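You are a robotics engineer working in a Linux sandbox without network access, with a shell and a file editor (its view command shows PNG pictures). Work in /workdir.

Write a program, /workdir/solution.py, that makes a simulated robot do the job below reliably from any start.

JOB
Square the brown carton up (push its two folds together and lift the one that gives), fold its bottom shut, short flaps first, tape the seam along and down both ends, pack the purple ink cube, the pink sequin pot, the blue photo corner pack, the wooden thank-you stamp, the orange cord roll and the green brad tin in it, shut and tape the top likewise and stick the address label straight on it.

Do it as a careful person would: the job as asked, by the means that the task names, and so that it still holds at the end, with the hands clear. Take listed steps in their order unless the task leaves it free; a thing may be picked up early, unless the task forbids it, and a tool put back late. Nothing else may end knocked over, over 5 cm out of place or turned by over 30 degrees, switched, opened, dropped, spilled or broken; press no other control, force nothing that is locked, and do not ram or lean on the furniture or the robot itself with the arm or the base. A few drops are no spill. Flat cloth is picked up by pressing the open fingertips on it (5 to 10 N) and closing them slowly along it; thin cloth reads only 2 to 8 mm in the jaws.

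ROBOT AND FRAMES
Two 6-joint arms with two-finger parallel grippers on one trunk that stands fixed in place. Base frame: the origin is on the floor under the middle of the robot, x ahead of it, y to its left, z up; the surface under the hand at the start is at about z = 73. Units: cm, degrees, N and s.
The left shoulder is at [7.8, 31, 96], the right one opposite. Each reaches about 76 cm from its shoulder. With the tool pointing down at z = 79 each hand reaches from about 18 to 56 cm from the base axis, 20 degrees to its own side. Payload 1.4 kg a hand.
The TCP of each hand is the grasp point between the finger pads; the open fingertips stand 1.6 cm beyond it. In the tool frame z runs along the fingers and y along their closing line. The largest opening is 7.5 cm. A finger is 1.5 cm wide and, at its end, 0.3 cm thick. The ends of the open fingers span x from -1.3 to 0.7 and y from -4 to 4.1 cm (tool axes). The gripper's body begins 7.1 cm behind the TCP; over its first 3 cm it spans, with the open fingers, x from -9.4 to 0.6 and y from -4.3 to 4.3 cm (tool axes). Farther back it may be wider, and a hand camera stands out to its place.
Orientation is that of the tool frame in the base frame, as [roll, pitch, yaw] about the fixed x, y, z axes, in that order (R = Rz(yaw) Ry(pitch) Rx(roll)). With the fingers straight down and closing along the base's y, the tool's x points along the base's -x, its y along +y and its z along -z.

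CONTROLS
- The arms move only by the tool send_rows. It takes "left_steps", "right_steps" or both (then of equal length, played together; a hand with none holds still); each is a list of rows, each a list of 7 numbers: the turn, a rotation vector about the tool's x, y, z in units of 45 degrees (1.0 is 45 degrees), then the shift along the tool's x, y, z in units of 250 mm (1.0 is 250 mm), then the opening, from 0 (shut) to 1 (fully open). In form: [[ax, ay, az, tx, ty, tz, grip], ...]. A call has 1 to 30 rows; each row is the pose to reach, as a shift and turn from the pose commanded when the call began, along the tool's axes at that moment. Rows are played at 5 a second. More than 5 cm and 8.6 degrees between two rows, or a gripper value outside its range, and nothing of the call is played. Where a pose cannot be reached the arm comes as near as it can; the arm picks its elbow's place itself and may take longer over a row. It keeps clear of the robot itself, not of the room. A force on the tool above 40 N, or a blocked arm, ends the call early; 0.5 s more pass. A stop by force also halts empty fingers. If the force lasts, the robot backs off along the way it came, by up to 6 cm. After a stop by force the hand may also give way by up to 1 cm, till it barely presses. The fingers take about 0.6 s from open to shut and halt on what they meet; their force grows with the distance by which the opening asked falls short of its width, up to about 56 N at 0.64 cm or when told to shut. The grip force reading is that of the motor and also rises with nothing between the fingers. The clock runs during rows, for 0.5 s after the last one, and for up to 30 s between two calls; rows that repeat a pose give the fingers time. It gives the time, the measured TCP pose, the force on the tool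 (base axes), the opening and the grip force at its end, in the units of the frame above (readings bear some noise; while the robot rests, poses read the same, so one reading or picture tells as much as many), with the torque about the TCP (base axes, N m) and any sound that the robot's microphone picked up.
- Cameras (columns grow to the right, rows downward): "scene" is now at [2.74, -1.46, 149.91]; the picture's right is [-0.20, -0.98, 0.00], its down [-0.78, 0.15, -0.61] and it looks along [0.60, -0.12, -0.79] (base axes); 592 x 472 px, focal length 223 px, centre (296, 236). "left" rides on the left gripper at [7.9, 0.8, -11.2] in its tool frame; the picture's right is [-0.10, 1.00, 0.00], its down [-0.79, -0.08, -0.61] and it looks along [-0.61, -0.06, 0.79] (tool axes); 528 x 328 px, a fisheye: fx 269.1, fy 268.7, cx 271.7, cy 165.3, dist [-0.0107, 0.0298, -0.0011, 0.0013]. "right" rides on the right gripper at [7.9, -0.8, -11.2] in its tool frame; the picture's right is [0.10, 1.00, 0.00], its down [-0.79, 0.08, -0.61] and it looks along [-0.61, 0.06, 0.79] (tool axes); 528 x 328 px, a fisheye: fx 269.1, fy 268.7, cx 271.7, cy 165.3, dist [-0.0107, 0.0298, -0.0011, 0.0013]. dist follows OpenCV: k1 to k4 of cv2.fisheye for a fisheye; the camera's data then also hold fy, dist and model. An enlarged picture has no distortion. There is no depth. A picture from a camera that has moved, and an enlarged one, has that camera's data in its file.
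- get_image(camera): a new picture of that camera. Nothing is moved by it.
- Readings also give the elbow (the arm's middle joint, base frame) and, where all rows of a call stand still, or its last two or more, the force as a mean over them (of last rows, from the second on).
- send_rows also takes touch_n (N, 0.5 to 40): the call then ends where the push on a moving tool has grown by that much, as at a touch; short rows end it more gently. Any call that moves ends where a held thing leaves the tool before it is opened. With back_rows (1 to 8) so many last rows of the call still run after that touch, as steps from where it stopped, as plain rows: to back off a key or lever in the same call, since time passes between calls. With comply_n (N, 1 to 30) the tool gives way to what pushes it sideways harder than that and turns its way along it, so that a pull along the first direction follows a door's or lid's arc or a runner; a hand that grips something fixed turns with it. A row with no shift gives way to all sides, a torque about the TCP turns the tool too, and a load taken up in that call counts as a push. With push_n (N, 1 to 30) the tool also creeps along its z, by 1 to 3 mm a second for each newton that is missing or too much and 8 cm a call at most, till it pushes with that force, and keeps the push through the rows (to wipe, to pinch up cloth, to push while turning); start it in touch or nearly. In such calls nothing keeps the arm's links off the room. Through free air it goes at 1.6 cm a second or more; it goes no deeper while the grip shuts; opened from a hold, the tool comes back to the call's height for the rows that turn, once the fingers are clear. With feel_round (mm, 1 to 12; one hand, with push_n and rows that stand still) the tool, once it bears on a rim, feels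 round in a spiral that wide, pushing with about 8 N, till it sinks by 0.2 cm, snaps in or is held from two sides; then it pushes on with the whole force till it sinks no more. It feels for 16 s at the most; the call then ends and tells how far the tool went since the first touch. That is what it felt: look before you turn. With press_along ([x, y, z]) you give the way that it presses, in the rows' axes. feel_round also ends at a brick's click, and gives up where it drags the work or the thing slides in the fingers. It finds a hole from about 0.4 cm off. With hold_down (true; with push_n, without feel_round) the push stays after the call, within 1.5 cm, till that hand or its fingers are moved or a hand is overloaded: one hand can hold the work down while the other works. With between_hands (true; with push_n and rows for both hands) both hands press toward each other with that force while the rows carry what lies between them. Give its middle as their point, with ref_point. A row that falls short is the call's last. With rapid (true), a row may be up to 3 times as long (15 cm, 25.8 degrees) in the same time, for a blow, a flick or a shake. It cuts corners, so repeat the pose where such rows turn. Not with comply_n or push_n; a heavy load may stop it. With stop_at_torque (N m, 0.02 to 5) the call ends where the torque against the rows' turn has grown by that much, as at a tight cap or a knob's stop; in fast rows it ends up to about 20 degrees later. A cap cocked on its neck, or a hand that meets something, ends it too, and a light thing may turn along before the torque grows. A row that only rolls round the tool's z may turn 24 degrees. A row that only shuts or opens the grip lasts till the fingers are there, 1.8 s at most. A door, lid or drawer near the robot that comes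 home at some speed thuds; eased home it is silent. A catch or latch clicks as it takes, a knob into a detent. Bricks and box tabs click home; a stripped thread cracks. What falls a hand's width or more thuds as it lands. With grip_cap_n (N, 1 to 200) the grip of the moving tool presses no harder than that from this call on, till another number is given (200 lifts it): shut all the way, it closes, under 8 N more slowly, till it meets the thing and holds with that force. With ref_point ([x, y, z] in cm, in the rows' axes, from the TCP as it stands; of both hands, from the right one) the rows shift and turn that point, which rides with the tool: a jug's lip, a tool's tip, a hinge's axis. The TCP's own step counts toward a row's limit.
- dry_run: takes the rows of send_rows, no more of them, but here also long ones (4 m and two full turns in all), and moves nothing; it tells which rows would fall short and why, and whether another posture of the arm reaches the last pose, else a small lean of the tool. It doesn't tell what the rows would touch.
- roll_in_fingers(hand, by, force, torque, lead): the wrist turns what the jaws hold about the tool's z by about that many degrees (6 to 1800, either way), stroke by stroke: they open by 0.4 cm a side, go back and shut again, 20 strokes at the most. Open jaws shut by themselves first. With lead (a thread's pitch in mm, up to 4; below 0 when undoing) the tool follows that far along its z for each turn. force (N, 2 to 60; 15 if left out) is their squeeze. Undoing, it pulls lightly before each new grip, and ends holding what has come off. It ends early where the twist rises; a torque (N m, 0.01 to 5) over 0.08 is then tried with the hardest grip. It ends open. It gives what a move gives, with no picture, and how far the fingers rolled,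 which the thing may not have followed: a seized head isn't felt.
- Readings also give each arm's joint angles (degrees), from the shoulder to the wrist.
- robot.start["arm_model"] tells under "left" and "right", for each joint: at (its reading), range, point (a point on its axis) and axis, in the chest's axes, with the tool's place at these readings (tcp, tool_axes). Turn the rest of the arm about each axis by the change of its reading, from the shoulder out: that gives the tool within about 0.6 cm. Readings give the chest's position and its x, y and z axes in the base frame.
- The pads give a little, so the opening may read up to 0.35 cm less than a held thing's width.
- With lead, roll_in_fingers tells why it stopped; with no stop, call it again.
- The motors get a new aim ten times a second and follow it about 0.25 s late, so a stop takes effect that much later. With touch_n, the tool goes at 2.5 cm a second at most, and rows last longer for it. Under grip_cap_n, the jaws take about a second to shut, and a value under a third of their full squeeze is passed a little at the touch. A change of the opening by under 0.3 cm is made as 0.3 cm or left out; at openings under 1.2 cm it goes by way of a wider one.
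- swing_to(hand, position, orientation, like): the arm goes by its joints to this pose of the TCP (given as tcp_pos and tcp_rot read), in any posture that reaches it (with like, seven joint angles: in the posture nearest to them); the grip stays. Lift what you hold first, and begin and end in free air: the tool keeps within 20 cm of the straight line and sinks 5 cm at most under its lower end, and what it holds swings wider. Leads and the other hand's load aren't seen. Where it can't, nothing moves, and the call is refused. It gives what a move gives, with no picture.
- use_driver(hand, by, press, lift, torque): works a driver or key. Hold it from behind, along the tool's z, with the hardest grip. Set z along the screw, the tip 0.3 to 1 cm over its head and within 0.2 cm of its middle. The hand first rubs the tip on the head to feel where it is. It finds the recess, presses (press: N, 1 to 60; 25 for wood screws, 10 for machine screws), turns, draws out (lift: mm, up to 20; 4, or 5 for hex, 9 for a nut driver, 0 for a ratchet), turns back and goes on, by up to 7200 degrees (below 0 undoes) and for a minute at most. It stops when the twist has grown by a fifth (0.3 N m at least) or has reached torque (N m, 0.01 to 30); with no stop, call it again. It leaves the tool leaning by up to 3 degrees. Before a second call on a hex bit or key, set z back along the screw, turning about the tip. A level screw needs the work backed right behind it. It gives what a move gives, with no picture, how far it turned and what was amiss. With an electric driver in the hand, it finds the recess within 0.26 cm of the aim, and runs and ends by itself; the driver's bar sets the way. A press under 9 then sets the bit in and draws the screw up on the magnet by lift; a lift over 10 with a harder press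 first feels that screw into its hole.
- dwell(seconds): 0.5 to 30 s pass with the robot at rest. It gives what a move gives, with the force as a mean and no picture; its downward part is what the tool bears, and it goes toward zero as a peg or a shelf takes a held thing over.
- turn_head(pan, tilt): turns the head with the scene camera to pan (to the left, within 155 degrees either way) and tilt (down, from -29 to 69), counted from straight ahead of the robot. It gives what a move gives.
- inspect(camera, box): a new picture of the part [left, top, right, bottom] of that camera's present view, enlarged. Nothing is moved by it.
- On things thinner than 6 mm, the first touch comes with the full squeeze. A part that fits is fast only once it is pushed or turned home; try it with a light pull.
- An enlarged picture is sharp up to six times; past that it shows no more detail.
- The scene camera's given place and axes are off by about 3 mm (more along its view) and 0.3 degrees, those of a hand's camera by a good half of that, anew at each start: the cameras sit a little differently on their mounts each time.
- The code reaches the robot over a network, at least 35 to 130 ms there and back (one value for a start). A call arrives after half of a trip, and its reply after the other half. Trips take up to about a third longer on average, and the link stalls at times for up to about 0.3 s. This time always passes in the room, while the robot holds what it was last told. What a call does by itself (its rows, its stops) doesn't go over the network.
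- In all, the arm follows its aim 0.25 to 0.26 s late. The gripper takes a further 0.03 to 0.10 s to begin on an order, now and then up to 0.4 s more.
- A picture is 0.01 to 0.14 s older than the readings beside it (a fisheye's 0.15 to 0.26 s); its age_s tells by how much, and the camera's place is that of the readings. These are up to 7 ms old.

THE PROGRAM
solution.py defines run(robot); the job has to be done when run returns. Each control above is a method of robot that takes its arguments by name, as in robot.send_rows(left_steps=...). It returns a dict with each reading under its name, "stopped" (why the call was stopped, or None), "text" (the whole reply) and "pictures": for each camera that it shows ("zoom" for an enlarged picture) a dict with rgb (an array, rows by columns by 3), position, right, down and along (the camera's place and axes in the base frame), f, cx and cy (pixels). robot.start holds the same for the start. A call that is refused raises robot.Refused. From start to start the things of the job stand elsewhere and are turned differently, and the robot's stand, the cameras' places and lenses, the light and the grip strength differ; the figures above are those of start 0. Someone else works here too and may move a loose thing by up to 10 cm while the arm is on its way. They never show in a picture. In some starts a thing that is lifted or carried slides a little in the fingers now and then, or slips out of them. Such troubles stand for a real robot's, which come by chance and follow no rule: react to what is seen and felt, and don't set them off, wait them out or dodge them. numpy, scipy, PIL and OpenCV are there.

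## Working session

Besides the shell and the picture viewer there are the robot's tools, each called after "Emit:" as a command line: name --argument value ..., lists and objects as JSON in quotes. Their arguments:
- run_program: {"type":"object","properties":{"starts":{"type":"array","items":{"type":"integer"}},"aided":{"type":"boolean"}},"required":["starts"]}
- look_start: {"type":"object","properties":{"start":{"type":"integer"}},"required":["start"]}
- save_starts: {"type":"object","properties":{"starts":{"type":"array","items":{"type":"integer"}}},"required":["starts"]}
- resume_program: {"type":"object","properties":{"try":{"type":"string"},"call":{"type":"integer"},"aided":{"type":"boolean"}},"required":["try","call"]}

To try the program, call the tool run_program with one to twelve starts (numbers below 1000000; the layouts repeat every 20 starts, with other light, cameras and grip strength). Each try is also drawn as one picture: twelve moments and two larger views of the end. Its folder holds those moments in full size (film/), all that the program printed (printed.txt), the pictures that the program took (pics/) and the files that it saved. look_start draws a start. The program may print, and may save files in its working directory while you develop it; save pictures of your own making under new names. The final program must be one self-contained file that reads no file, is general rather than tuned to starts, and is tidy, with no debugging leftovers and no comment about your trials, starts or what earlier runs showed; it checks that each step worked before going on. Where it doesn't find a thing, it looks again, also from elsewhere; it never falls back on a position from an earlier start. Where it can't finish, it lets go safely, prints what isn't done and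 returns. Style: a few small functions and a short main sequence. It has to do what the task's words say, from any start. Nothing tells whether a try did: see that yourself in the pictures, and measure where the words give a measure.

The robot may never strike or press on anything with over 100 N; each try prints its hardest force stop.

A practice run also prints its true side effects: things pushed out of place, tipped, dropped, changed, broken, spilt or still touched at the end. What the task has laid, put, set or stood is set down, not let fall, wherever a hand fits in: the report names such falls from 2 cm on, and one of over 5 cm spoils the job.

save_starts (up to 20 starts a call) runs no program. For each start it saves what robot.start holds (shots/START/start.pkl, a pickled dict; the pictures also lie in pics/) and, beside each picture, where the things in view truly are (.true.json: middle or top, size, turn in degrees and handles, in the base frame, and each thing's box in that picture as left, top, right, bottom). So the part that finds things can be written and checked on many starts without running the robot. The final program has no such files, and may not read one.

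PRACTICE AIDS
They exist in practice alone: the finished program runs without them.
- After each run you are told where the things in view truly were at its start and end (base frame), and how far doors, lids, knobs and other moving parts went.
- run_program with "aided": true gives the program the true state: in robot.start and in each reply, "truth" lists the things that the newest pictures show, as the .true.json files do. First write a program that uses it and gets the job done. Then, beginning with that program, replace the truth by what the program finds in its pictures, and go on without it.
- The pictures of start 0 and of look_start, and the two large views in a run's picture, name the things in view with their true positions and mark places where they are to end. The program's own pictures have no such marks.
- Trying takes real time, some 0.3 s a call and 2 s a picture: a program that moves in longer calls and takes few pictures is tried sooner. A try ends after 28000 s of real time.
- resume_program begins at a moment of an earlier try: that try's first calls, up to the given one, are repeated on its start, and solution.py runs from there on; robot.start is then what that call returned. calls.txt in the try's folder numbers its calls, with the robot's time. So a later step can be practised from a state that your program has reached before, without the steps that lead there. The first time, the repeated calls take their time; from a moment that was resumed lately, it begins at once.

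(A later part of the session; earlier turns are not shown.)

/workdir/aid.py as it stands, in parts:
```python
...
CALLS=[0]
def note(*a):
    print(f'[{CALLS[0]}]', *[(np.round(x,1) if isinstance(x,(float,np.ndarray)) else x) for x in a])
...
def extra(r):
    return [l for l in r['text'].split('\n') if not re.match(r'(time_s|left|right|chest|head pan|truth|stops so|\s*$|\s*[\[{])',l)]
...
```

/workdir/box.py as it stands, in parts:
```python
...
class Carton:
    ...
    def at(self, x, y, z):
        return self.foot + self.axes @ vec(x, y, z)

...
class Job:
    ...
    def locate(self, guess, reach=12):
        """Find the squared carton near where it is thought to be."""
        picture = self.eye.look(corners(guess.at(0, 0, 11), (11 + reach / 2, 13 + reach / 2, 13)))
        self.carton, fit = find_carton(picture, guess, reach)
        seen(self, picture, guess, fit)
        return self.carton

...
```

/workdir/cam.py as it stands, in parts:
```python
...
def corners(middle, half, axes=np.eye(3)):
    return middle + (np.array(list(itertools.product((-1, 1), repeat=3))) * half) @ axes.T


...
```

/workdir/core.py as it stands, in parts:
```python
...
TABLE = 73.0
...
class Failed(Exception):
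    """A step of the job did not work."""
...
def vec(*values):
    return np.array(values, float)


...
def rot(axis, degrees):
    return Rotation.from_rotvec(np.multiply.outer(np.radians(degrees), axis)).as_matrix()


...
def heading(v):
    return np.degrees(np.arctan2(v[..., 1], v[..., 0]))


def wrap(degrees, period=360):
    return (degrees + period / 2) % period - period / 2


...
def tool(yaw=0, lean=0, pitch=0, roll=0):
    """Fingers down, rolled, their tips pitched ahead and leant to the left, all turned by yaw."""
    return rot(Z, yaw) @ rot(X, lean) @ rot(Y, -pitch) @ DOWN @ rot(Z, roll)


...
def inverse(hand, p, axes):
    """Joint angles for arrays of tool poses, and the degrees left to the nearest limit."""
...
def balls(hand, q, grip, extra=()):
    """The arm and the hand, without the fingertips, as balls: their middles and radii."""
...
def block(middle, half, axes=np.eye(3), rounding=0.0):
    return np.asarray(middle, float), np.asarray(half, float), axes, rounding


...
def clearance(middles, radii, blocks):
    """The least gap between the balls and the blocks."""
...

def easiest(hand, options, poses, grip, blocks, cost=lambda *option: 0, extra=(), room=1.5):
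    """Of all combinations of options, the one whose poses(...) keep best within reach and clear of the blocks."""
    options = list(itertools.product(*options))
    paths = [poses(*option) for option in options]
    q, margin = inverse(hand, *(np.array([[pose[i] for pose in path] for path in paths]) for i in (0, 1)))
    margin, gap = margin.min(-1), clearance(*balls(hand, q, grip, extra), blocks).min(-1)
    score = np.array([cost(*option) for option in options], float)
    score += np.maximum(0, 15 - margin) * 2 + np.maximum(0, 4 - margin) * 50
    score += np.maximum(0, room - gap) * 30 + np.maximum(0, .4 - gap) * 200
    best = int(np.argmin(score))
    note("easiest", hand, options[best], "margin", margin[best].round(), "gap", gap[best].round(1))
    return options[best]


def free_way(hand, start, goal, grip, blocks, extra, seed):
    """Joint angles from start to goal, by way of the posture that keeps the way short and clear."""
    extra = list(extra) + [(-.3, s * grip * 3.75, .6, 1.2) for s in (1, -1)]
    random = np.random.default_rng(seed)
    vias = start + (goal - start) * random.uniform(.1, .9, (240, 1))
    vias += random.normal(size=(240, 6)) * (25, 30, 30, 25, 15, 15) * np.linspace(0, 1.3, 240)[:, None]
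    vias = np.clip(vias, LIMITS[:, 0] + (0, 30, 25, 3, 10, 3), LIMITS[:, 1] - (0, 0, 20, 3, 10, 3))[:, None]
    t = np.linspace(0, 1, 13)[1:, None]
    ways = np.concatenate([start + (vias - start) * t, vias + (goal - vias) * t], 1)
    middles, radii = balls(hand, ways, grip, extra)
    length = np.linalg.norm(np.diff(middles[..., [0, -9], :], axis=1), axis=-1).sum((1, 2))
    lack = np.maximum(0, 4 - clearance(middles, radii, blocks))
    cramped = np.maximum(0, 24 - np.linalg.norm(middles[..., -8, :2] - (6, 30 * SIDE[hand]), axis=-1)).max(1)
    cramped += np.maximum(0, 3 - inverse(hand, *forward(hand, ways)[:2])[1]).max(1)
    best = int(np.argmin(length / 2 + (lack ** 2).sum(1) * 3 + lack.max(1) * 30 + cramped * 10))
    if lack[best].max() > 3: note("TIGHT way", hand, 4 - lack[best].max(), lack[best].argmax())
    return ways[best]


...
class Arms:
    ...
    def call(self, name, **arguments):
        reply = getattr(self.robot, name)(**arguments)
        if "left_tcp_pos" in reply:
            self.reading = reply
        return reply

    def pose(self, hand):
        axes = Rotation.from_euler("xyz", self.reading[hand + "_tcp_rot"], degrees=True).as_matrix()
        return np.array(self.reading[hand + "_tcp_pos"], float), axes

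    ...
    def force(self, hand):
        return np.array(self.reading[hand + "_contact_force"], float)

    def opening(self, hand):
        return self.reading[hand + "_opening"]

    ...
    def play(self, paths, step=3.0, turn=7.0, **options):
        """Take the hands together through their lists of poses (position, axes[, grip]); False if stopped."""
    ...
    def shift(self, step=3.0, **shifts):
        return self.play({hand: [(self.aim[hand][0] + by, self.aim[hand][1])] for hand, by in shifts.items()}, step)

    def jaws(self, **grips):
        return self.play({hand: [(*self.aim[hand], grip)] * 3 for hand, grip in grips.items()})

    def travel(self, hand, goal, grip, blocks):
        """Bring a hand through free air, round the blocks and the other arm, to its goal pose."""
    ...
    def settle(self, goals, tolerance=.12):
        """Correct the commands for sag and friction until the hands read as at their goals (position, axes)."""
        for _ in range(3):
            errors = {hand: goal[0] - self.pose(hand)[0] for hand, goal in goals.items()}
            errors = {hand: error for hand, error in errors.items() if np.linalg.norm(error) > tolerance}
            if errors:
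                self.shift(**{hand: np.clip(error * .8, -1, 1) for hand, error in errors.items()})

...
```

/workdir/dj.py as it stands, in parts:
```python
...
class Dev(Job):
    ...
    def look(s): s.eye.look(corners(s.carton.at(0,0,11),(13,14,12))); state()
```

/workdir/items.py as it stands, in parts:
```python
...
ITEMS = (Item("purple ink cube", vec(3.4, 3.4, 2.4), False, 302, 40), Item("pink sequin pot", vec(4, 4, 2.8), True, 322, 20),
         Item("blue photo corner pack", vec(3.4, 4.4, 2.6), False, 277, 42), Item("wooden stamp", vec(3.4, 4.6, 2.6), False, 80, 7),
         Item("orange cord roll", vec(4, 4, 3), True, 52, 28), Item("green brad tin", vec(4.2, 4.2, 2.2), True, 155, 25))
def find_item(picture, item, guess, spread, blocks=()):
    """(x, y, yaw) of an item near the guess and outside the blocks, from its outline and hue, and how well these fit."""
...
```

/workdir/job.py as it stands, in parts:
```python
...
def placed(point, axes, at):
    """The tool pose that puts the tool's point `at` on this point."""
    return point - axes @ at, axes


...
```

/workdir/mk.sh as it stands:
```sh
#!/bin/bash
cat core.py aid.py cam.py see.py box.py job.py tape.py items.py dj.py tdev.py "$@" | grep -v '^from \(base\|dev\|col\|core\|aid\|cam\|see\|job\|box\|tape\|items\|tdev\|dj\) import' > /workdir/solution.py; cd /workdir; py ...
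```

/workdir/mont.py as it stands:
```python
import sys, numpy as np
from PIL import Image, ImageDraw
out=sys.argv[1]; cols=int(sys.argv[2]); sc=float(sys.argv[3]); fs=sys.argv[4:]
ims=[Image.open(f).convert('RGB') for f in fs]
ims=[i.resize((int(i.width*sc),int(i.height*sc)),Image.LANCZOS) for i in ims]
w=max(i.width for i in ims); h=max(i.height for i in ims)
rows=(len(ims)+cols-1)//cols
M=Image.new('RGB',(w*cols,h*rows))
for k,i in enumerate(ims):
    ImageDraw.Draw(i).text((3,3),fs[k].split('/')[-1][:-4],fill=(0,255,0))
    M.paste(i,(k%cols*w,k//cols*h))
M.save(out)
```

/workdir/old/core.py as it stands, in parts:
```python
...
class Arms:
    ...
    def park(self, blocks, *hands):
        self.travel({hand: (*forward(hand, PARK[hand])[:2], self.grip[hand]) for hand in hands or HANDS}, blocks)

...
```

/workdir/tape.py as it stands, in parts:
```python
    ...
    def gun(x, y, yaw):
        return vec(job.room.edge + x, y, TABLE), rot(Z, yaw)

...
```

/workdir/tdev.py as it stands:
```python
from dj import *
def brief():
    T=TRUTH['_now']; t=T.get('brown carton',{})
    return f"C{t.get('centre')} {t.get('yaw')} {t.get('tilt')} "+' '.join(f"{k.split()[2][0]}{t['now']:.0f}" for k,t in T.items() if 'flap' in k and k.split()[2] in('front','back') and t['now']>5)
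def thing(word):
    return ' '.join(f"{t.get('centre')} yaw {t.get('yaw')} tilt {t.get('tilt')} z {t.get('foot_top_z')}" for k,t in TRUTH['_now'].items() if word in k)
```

```bash
cd /workdir && for r in 074 075; do awk '/^def run/,0' runs/${r}_start1/solution.py; done; cut -c1-200 runs/074*/printed.txt; python3 mont.py /tmp/m.png 3 .7 $(ls runs/074*/pics/*zoom* | tail -6) $(ls runs/075*/pics/*zoom* | tail -3)
```

```text
def run(robot):
    job=Dev(robot); arms=job.arms; c=job.carton
    t=TRUTH['address label']; mid=np.array(t['centre']); yaw=t['yaw']+90; L=rot(Z,yaw)
    def poses(el,roll):
        R=tool(yaw,0,90-el,roll)
        return [placed(mid+L@vec(x,0,0),R,TIP) for x in (-9,-4.2)]
    path=poses(*easiest('left',((10,15,20,25),(-90,)),poses,.3,job.blocks(),lambda el,roll: el))
    job.travel('left',path[0],.3); arms.settle({'left':path[0]})
    def pic(q): job.eye.look(corners(q,(9,9,6))); note(thing('address'),arms.opening('left'),arms.force('left'),*extra(arms.reading))
    arms.shift(1,left=path[1][0]-path[0][0])
    arms.jaws(left=0)
    arms.shift(1,left=L@vec(-6,0,8))
    R=tool(c.yaw-90,0,62,-90)
    spot=c.at(0,5,1.1)
    job.travel('left',placed(spot+10*Z,R,TIP),0); arms.settle({'left':placed(spot+10*Z,R,TIP)})
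    pic(spot-3*Y+5*Z)
    for d in (4,2,2,1.5):
        arms.shift(1,left=-d*Z); pic(spot-3*Y)
    arms.jaws(left=.15); pic(spot-3*Y)
    for d in (1,2,3):
        arms.shift(1,left=c.axes@vec(0,d,.1*d)); pic(spot-3*Y)
def run(robot):
    job=Dev(robot,'074_start1',22); arms=job.arms; c=job.carton
    def pic(q): job.eye.look(corners(q,(7,9,4))); note(thing('address'),brief(),arms.force('left'),arms.force('right'),*extra(arms.reading))
    spot=c.at(0,5,1.1)
    R=tool(c.yaw,35,0)
    g=placed(c.at(0,1,1.1+3),R,TIP)
    job.travel('right',g,0); arms.settle({'right':g}); arms.shift(right=-1.5*Z); arms.touch_down('right'); arms.shift(right=-.6*Z); pic(spot-3*Y)
    arms.jaws(left=.15)
    for d in (.7,.7,.7,.7,1.5):
        arms.shift(1,left=c.axes@vec(0,d,.5*d)); pic(spot-3*Y)
    arms.shift(left=6*Z); 
    arms.shift(right=3*Z); pic(spot-3*Y)
    for y in (3,5.3):
        arms.play({'right':[placed(c.at(0,y,1.1+2),R,TIP)]}); arms.shift(right=-1*Z); arms.touch_down('right'); arms.shift(right=3*Z); pic(spot-3*Y)
[5] easiest left (15, -90) margin 9.0 gap 1.8
[5] TIGHT way left -0.2 23
[14] [42.2, -10.2, 81.0] yaw 164.0 tilt 43 z [77.2, 84.7] 0.0 [-1.9  0.4 -0.9]
[16] [42.0, -10.4, 77.7] yaw 164.0 tilt 39 z [74.2, 81.2] 0.0 [-1.3  0.   1.9]
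[18] [41.9, -11.0, 76.7] yaw 164.0 tilt 25 z [74.2, 79.1] 0.0 [-2.4  0.5  0.7]
[20] [41.8, -11.1, 75.6] yaw 164.0 tilt 12 z [74.1, 77.1] 0.0 [-0.9  0.5  1.2]
[22] [41.9, -11.2, 75.0] yaw 163.0 tilt 2 z [74.0, 76.0] 0.0 [-2.   2.1  3.2]
[24] [41.9, -11.0, 74.6] yaw 163.0 tilt 2 z [74.0, 75.2] 1.1 [ 2.9 -1.4  0.9]
[26] [41.9, -11.0, 74.5] yaw 163.0 tilt 2 z [74.0, 75.1] 1.1 [-2.2  0.7  0.3] the left wrist leant on something, up to 7 N
[28] [41.9, -10.4, 74.7] yaw 164.0 tilt 2 z [74.0, 75.4] 1.1 [-9.7 -7.1  5.5] the left wrist leant on something, up to 10 N
[30] [42.5, -7.8, 75.4] yaw 163.0 tilt 2 z [74.0, 76.8] 1.1 [-11.1 -11.1   6.5]Traceback (most recent call last):
  File "/workdir/mont.py", line 4, in <module>
    ims=[Image.open(f).convert('RGB') for f in fs]
         ~~~~~~~~~~^^^
    raise UnidentifiedImageError(msg)
PIL.UnidentifiedImageError: cannot identify image file 'runs/074_start1/pics/032_zoom.json'
```

View /tmp/m.png

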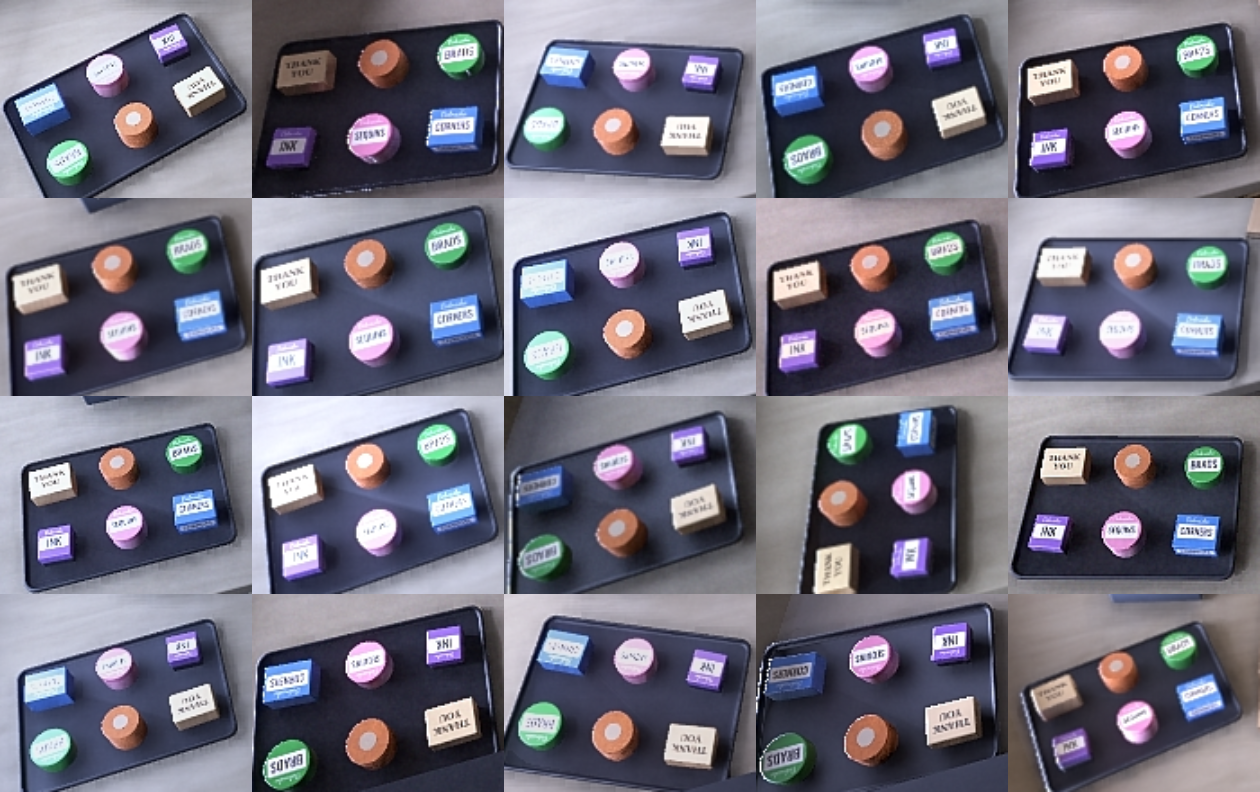

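```bash
cd /workdir && python3 - <<'EOF'
s=open('core.py').read()
a=s.index('def easiest'); b=s.index('def free_way')
s=s[:a]+'''def hardship(hand, paths, grip, blocks, extra=(), room=1.5):
    """For each list of poses, how near it comes to the joints' limits or to the blocks: 0 if not at all."""
    q, margin = inverse(hand, *(np.array([[pose[i] for pose in path] for path in paths]) for i in (0, 1)))
    margin, gap = margin.min(-1), clearance(*balls(hand, q, grip, extra), blocks).min(-1)
    LAST["margin"], LAST["gap"] = margin, gap
    return (np.maximum(0, 15 - margin) * 2 + np.maximum(0, 4 - margin) * 50
            + np.maximum(0, room - gap) * 30 + np.maximum(0, .4 - gap) * 200)


def easiest(hand, options, poses, grip, blocks, cost=lambda *option: 0, extra=(), room=1.5):
    """Of all combinations of options, the one whose poses(...) keep best within reach and clear of the blocks."""
    options = list(itertools.product(*options))
    scores = hardship(hand, [poses(*option) for option in options], grip, blocks, extra, room)
    best = int(np.argmin(scores + [cost(*option) for option in options]))
    note("easiest", hand, options[best], "margin", LAST["margin"][best].round(), "gap", LAST["gap"][best].round(1))
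    return options[best]


'''+s[b:]
open('core.py','w').write(s)
s=open('items.py').read()
s+='''

def locate_item(job, item, guess):
    """Look for the item near the guess, then all over the table; (x, y, yaw), or None."""
    elsewhere = [*job.carton.blocks(), block(job.room.gun[0], (14, 7, 5), job.room.gun[1])]
    for middle, spread in ((guess, 13), (vec(job.room.edge + 16, 12), 24), (vec(job.room.edge + 16, -28), 24)):
        picture = job.eye.look(corners(vec(*middle[:2], TABLE), (spread + 3, spread + 3, 2)))
        place, fit = find_item(picture, item, middle, spread, elsewhere)
        note(item.name, place, fit * 100, thing(item.name.split()[0]))
        if fit > .46:
            return place
    return None


def round_item(job, item, place, turn, pitch):
    """A hand's poses above a standing item and with the fingertips round it."""
    tray, half, across, _ = job.room.tray
    top = vec(*place[:2], TABLE + item.size[2])
    top[2] += .4 * (np.abs((top - tray) @ across)[:2] < half[:2] + 1).all()
    p, axes = placed(top - Z, tool(place[2] + turn, 0, pitch), vec(-.5, 0, .9))
    return [(p + 5 * Z, axes), (p, axes)]


def wide_for(width):
    return min(1.0, (width + 2.6) / 7.5)


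def best_grasp(job, hand, item, place):
    """The turn and the pitch with which the hand best takes the item, and how hard that is."""
    def poses(*grasp):
        return round_item(job, item, place, *grasp)

    grip, blocks = wide_for(item.size[1]), job.blocks()
    grasp = easiest(hand, (range(-180, 180, 15 if item.round else 90), range(-10, 41, 5)), poses, grip, blocks,
                    lambda turn, pitch: abs(pitch) / 2 + (not item.round and turn % 180 == 0) * 8 * (item.size[1] - item.size[0]))
    return grasp, hardship(hand, [poses(*grasp)], grip, blocks)[0]


def take_item(job, hand, item, place):
    """Hover over the item, see it by the hand's camera, grip and lift it; its middle and axes in the hand, or None."""
    arms, grip = job.arms, wide_for(item.size[1])
    (turn, pitch), _ = best_grasp(job, hand, item, place)
    above, _ = round_item(job, item, place, turn, pitch)
    job.travel(hand, above, grip)
    arms.settle({hand: above}, .4)
    picture = arms.call("inspect", camera=hand, box=[130, 20, 410, 300])["pictures"]["zoom"]
    seen, fit = find_item(picture, item, place, 2.5)
    note("hover", seen, fit * 100, thing(item.name.split()[0]))
    pickle.dump((picture, item.name, place), open(f"item{CALLS[0]}.pkl", "wb"))
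    if fit < .46:
        return None
    seen[2] = place[2] + (0 if item.round else wrap(seen[2] - place[2], 90))
    above, (p, axes) = round_item(job, item, seen, turn, pitch)
    sag = arms.aim[hand][0] - arms.pose(hand)[0]
    arms.play({hand: [(above[0] + sag - 2 * Z, axes)]}, 1.5)
    if arms.play({hand: [(p + sag, axes)]}, touch_n=9):
        arms.settle({hand: (p, axes)}, .25)
        arms.play({hand: [(*arms.aim[hand], 0)] * 7}, grip_cap_n=22)
    arms.shift(1.5, **{hand: 5 * Z})
    note("took", arms.opening(hand), thing(item.name.split()[0]))
    if holding(arms, hand):
        middle = (vec(*seen[:2], p[2] + 1 - item.size[2] / 2 - .9) - p) @ axes
        arms.load[hand] = [(*middle, 2.8)]
        return middle, axes.T @ rot(Z, seen[2])
    return None


def holding(arms, hand):
    return arms.grip[hand] == 0 and arms.opening(hand) > 1.7


def set_item(job, hand, item, held, spot, axes, height):
    """From this height, lower the held item until it stands on the spot, let go and rise; whether it was set there."""
    arms, (middle, turned) = job.arms, held
    p = spot - (axes @ middle - np.abs(axes @ turned)[2] @ item.size / 2 * Z) * Z
    job.travel(hand, (p + height * Z, axes), 0)
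    arms.settle({hand: (p + height * Z, axes)}, .2)
    above = arms.aim[hand]
    if holding(arms, hand):
        arms.play({hand: [(above[0] - (height + 1.5) * Z, axes)]}, touch_n=6)
        note("set", arms.pose(hand)[0] - p, arms.force(hand), thing(item.name.split()[0]), brief())
    arrived = holding(arms, hand) and arms.pose(hand)[0][2] < p[2] + 1.2
    if arrived:
        arms.jaws(**{hand: (arms.opening(hand) + 1.2) / 7.5})
    arms.shift(1, **{hand: 3 * Z})
    arms.play({hand: [above]}, 2)
    note("left it", thing(item.name.split()[0]), *extra(arms.reading))
    if not holding(arms, hand):
        arms.load[hand] = ()
    return arrived


def relay_place(job, item):
    """A free place on the table from which the right hand takes an item easily."""
    things = job.blocks()[1:]

    def poses(x, y, yaw):
        return round_item(job, item, (x, y, 0), yaw, 5)

    def crowding(x, y, yaw):
        return 30 * max(0, 1.5 - clearance(vec((x, y, TABLE)), 3, things)) + np.hypot(x - 6, y - 30) / 3 + abs(yaw) / 5

    options = np.arange(max(28, job.room.edge + 4.5), 52, 1.5), range(-12, 13, 2), range(-30, 46, 15)
    return vec(*easiest("right", options, poses, .95, job.blocks(), crowding))


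def hand_over(job, item, place):
    """With the left hand, bring the item to where the right one reaches it."""
    goal = relay_place(job, item)
    held = take_item(job, "left", item, place)
    if held:
        upright = held[1].T
        upright = rot(Z, -heading(upright @ Y) + 90) @ upright

        def poses(yaw):
            return [(vec(*goal[:2], TABLE + z), rot(Z, yaw) @ upright) for z in (2, 7)]

        yaws = range(-180, 180, 15) if item.round else (goal[2], goal[2] + 180)
        axes = poses(*easiest("left", (yaws,), poses, .75, job.blocks()))[0][1]
        while holding(job.arms, "left"):
            set_item(job, "left", item, held, vec(*goal[:2], TABLE), axes, 5)
    job.park("left")
    return goal if held else place


def put_in(job, item, held, slot):
    """Set the held item on the carton's floor: near the far wall or the near one, and leaning toward the end it is to go to."""
    carton, (x, y) = job.carton, slot
    axes = carton.axes @ rot(Y, -20 if x > 0 else -4) @ rot(X, y * 3.6) @ tool(roll=90 * np.sign(y))
    return set_item(job, "right", item, held, carton.at(x, y, .8), axes, 20)


def pack(job, item, slot):
    place = job.room.tray[0]
    for _ in range(8):
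        place = locate_item(job, item, place)
        if place is None:
            break
        if best_grasp(job, "right", item, place)[1] > 20:
            place = hand_over(job, item, place)
            continue
        job.locate(job.carton)
        held = take_item(job, "right", item, place)
        done = held and put_in(job, item, held, slot)
        job.park("right")
        if done:
            return
    raise Failed(f"the {item.name} is not packed")


SLOTS = (3.2, 6.3), (-1.5, -6.3), (-1.5, 3.8), (3.2, -3.8), (3.2, 1.2), (-1.5, -1.2)
'''
open('items.py','w').write(s)
EOF
cat > t2.py <<'EOF'
from tdev import *
def run(robot):
    job=Dev(robot,'086',258)
    for item,slot in zip(ITEMS,SLOTS):
        pack(job,item,slot)
    job.look()
    job.travel('right',(job.carton.at(5,0,28),tool(job.carton.yaw,0,15)),1); job.arms.call('get_image',camera='right')
EOF
./mk.sh t2.py
```

```text
(no output)
```

Emit:
resume_program --try "086_start1" --call 258 --aided true

```text
start 1: the program crashed; ended at 485 s after 3 calls; force stops 0; side effects: none; picture: runs/087_start1/film.png
truly, at the start (base frame, cm): brown carton middle [41.7, -12.7, 73.2], turned -106.0 degrees; purple ink cube middle [35.2, 30.9, 74.6], turned -102.0 degrees; brown carton inside top [37.4, -11.5, 80.8], turned -106.0 degrees; pink sequin pot middle [34.1, 23.4, 74.8], turned -97.0 degrees; blue photo corner pack middle [33.0, 15.9, 74.7], turned -101.0 degrees; wooden thank-you stamp middle [42.7, 29.8, 74.7], turned -96.0 degrees; orange cord roll middle [41.6, 22.3, 74.9], turned -100.0 degrees; green brad tin middle [40.5, 14.8, 74.5], turned -95.0 degrees; address label middle [55.6, 11.2, 80.5], turned -80.0 degrees; brown carton left bottom flap middle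 [34.5, -7.0, 73.8], turned to 0.0 degrees (shut 90.0, open 0.0); brown carton front bottom flap middle [33.2, -10.2, 73.2], turned to 0.0 degrees (shut 90.0, open 0.0); brown carton left wall middle [42.7, -9.3, 73.8], turned to 2.0 degrees (shut 90.0, open 0.0); brown carton back bottom flap middle [29.0, -24.6, 74.1], turned to 0.0 degrees (shut 90.0, open 0.0); supplies tray middle [37.9, 22.8, 73.5], turned -98.0 degrees; brown carton back wall middle [37.5, -27.1, 74.1], turned to 178.0 degrees (shut 90.0, open 0.0); brown carton left top flap middle [50.8, -11.7, 73.8], turned to 0.0 degrees (shut 90.0, open 0.0)
truly, at the end (base frame, cm): brown carton middle [49.3, -23.9, 78.2], turned -85.0 degrees; purple ink cube middle [35.2, 27.9, 74.6], turned -101.0 degrees; pink sequin pot middle [34.1, 23.4, 74.8], turned -97.0 degrees; blue photo corner pack middle [33.0, 15.9, 74.7], turned -101.0 degrees; wooden thank-you stamp middle [42.7, 29.8, 74.7], turned -96.0 degrees; orange cord roll middle [41.6, 22.3, 74.9], turned -100.0 degrees; green brad tin middle [40.5, 14.8, 74.5], turned -95.0 degrees; address label middle [55.6, 11.2, 80.5], turned -80.0 degrees; supplies tray middle [37.9, 22.8, 73.5], turned -98.0 degrees; label feeder middle [58.2, 11.6, 76.7], turned -80.0 degrees; brown carton back top flap middle [34.0, -25.5, 87.1], turned to 0.3 degrees (shut 90.0, open 0.0); brown carton right top flap middle [42.7, -35.7, 86.7], turned to 1.2 degrees (shut 90.0, open 0.0); teal tape gun middle [34.1, -63.0, 75.9], turned 27.0 degrees; window handle middle [39.4, 52.9, 110.7], turned to 0.0 degrees (shut 0.0, open 90.0); brown carton back wall middle [34.0, -25.5, 78.2], turned to 91.1 degrees (shut 90.0, open 0.0); brown carton right wall middle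 [42.7, -35.8, 78.2], turned to 88.9 degrees (shut 90.0, open 0.0)
truly, parts that move: brown carton left bottom flap turns from 90 (shut) to 0 (open) degrees: 0 at the start, 0 to 91.2 on the way, 90 at the end; brown carton front bottom flap turns from 90 (shut) to 0 (open) degrees: 0 at the start, 0 to 90.4 on the way, 90.3 at the end; brown carton left wall turns from 90 (shut) to 0 (open) degrees: 2 at the start, 2 to 89 on the way, 88.9 at the end; brown carton back bottom flap turns from 90 (shut) to 0 (open) degrees: 0 at the start, 0 to 90.4 on the way, 90.2 at the end; brown carton back wall turns from 90 (shut) to 0 (open) degrees: 178 at the start, 91.1 to 178 on the way, 91.1 at the end; brown carton left top flap turns from 90 (shut) to 0 (open) degrees: 0 at the start, 0 to 0 on the way, 0 at the end; window handle turns from 0 (shut) to 90 (open) degrees: 0 at the start, 0 to 0 on the way, 0 at the end; brown carton front top flap turns from 90 (shut) to 0 (open) degrees: 1.7 at the start, 1 to 1.7 on the way, 1 at the end
[259] purple ink cube [ 34.5  30.9 -12.9] 50.9 [35.2, 30.9, 74.6] yaw -102.0 tilt 0 z [73.4, 75.8]
[259] easiest right (90, 40) margin -15.0 gap 0.6
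[259] easiest right (np.float64(30.3), 8, 0) margin 34.0 gap 1.5
[259] easiest left (-90, 0) margin 21.0 gap 1.7
Traceback (most recent call last):
  File "solution.py", line 1431, in run
    pack(job,item,slot)
    ~~~~^^^^^^^^^^^^^^^
  File "solution.py", line 1377, in pack
    place = hand_over(job, item, place)
  File "solution.py", line 1347, in hand_over
    held = take_item(job, "left", item, place)
  File "solution.py", line 1284, in take_item
    seen, fit = find_item(picture, item, place, 2.5)
                ~~~~~~~~~^^^^^^^^^^^^^^^^^^^^^^^^^^^
  File "solution.py", line 1237, in find_item
    return search(score, vec(*guess[:2], 0), (spread, spread, 90), 2000 + 400 * spread, 14)
  File "solution.py", line 410, in search
    tried = guess + random.uniform(-1, 1, (first, len(guess))) * spread
                    ~~~~~~~~~~~~~~^^^^^^^^^^^^^^^^^^^^^^^^^^^^
  File "numpy/random/_generator.pyx", line 1098, in numpy.random._generator.Generator.uniform
  File "numpy/random/_common.pyx", line 655, in numpy.random._common.cont
TypeError: 'float' object cannot be interpreted as an integer
```

```bash
cd /workdir && cut -c1-190 runs/087*/printed.txt | grep -v '^\[[0-9]*\]  C' | head -120
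```

```text
[259] purple ink cube [ 34.5  30.9 -12.9] 50.9 [35.2, 30.9, 74.6] yaw -102.0 tilt 0 z [73.4, 75.8]
[259] easiest right (90, 40) margin -15.0 gap 0.6
[259] easiest right (np.float64(30.3), 8, 0) margin 34.0 gap 1.5
[259] easiest left (-90, 0) margin 21.0 gap 1.7
Traceback (most recent call last):
  File "solution.py", line 1431, in run
    pack(job,item,slot)
    ~~~~^^^^^^^^^^^^^^^
  File "solution.py", line 1377, in pack
    place = hand_over(job, item, place)
  File "solution.py", line 1347, in hand_over
    held = take_item(job, "left", item, place)
  File "solution.py", line 1284, in take_item
    seen, fit = find_item(picture, item, place, 2.5)
                ~~~~~~~~~^^^^^^^^^^^^^^^^^^^^^^^^^^^
  File "solution.py", line 1237, in find_item
    return search(score, vec(*guess[:2], 0), (spread, spread, 90), 2000 + 400 * spread, 14)
  File "solution.py", line 410, in search
    tried = guess + random.uniform(-1, 1, (first, len(guess))) * spread
                    ~~~~~~~~~~~~~~^^^^^^^^^^^^^^^^^^^^^^^^^^^^
  File "numpy/random/_generator.pyx", line 1098, in numpy.random._generator.Generator.uniform
  File "numpy/random/_common.pyx", line 655, in numpy.random._common.cont
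TypeError: 'float' object cannot be interpreted as an integer
```

```bash
cd /workdir && ls && wc -l core.py aid.py cam.py see.py box.py job.py tape.py items.py dj.py tdev.py t2.py && cat mk.sh
```

```text
aid.py
box.py
c1.py
c2.py
cam.py
core.py
dj.py
g1.py
h4.py
items.py
job.py
last.sh
mk.sh
mont.py
off.py
offplan.py
old
pics
pk1.py
rooms
runs
s2.py
see.py
shots
solution.py
start0
t0.py
t1.py
t2.py
tape.py
tdev.py
v2.py
v3.py
v4.py
v5.py
  299 core.py
   52 aid.py
   40 cam.py
  142 see.py
  136 box.py
  333 job.py
  207 tape.py
  186 items.py
   35 dj.py
    6 tdev.py
    7 t2.py
 1443 total
#!/bin/bash
cat core.py aid.py cam.py see.py box.py job.py tape.py items.py dj.py tdev.py "$@" | grep -v '^from \(base\|dev\|col\|core\|aid\|cam\|see\|job\|box\|tape\|items\|tdev\|dj\) import' > /workdir/solution.py; cd /workdir; python3 -c "import solution"
```

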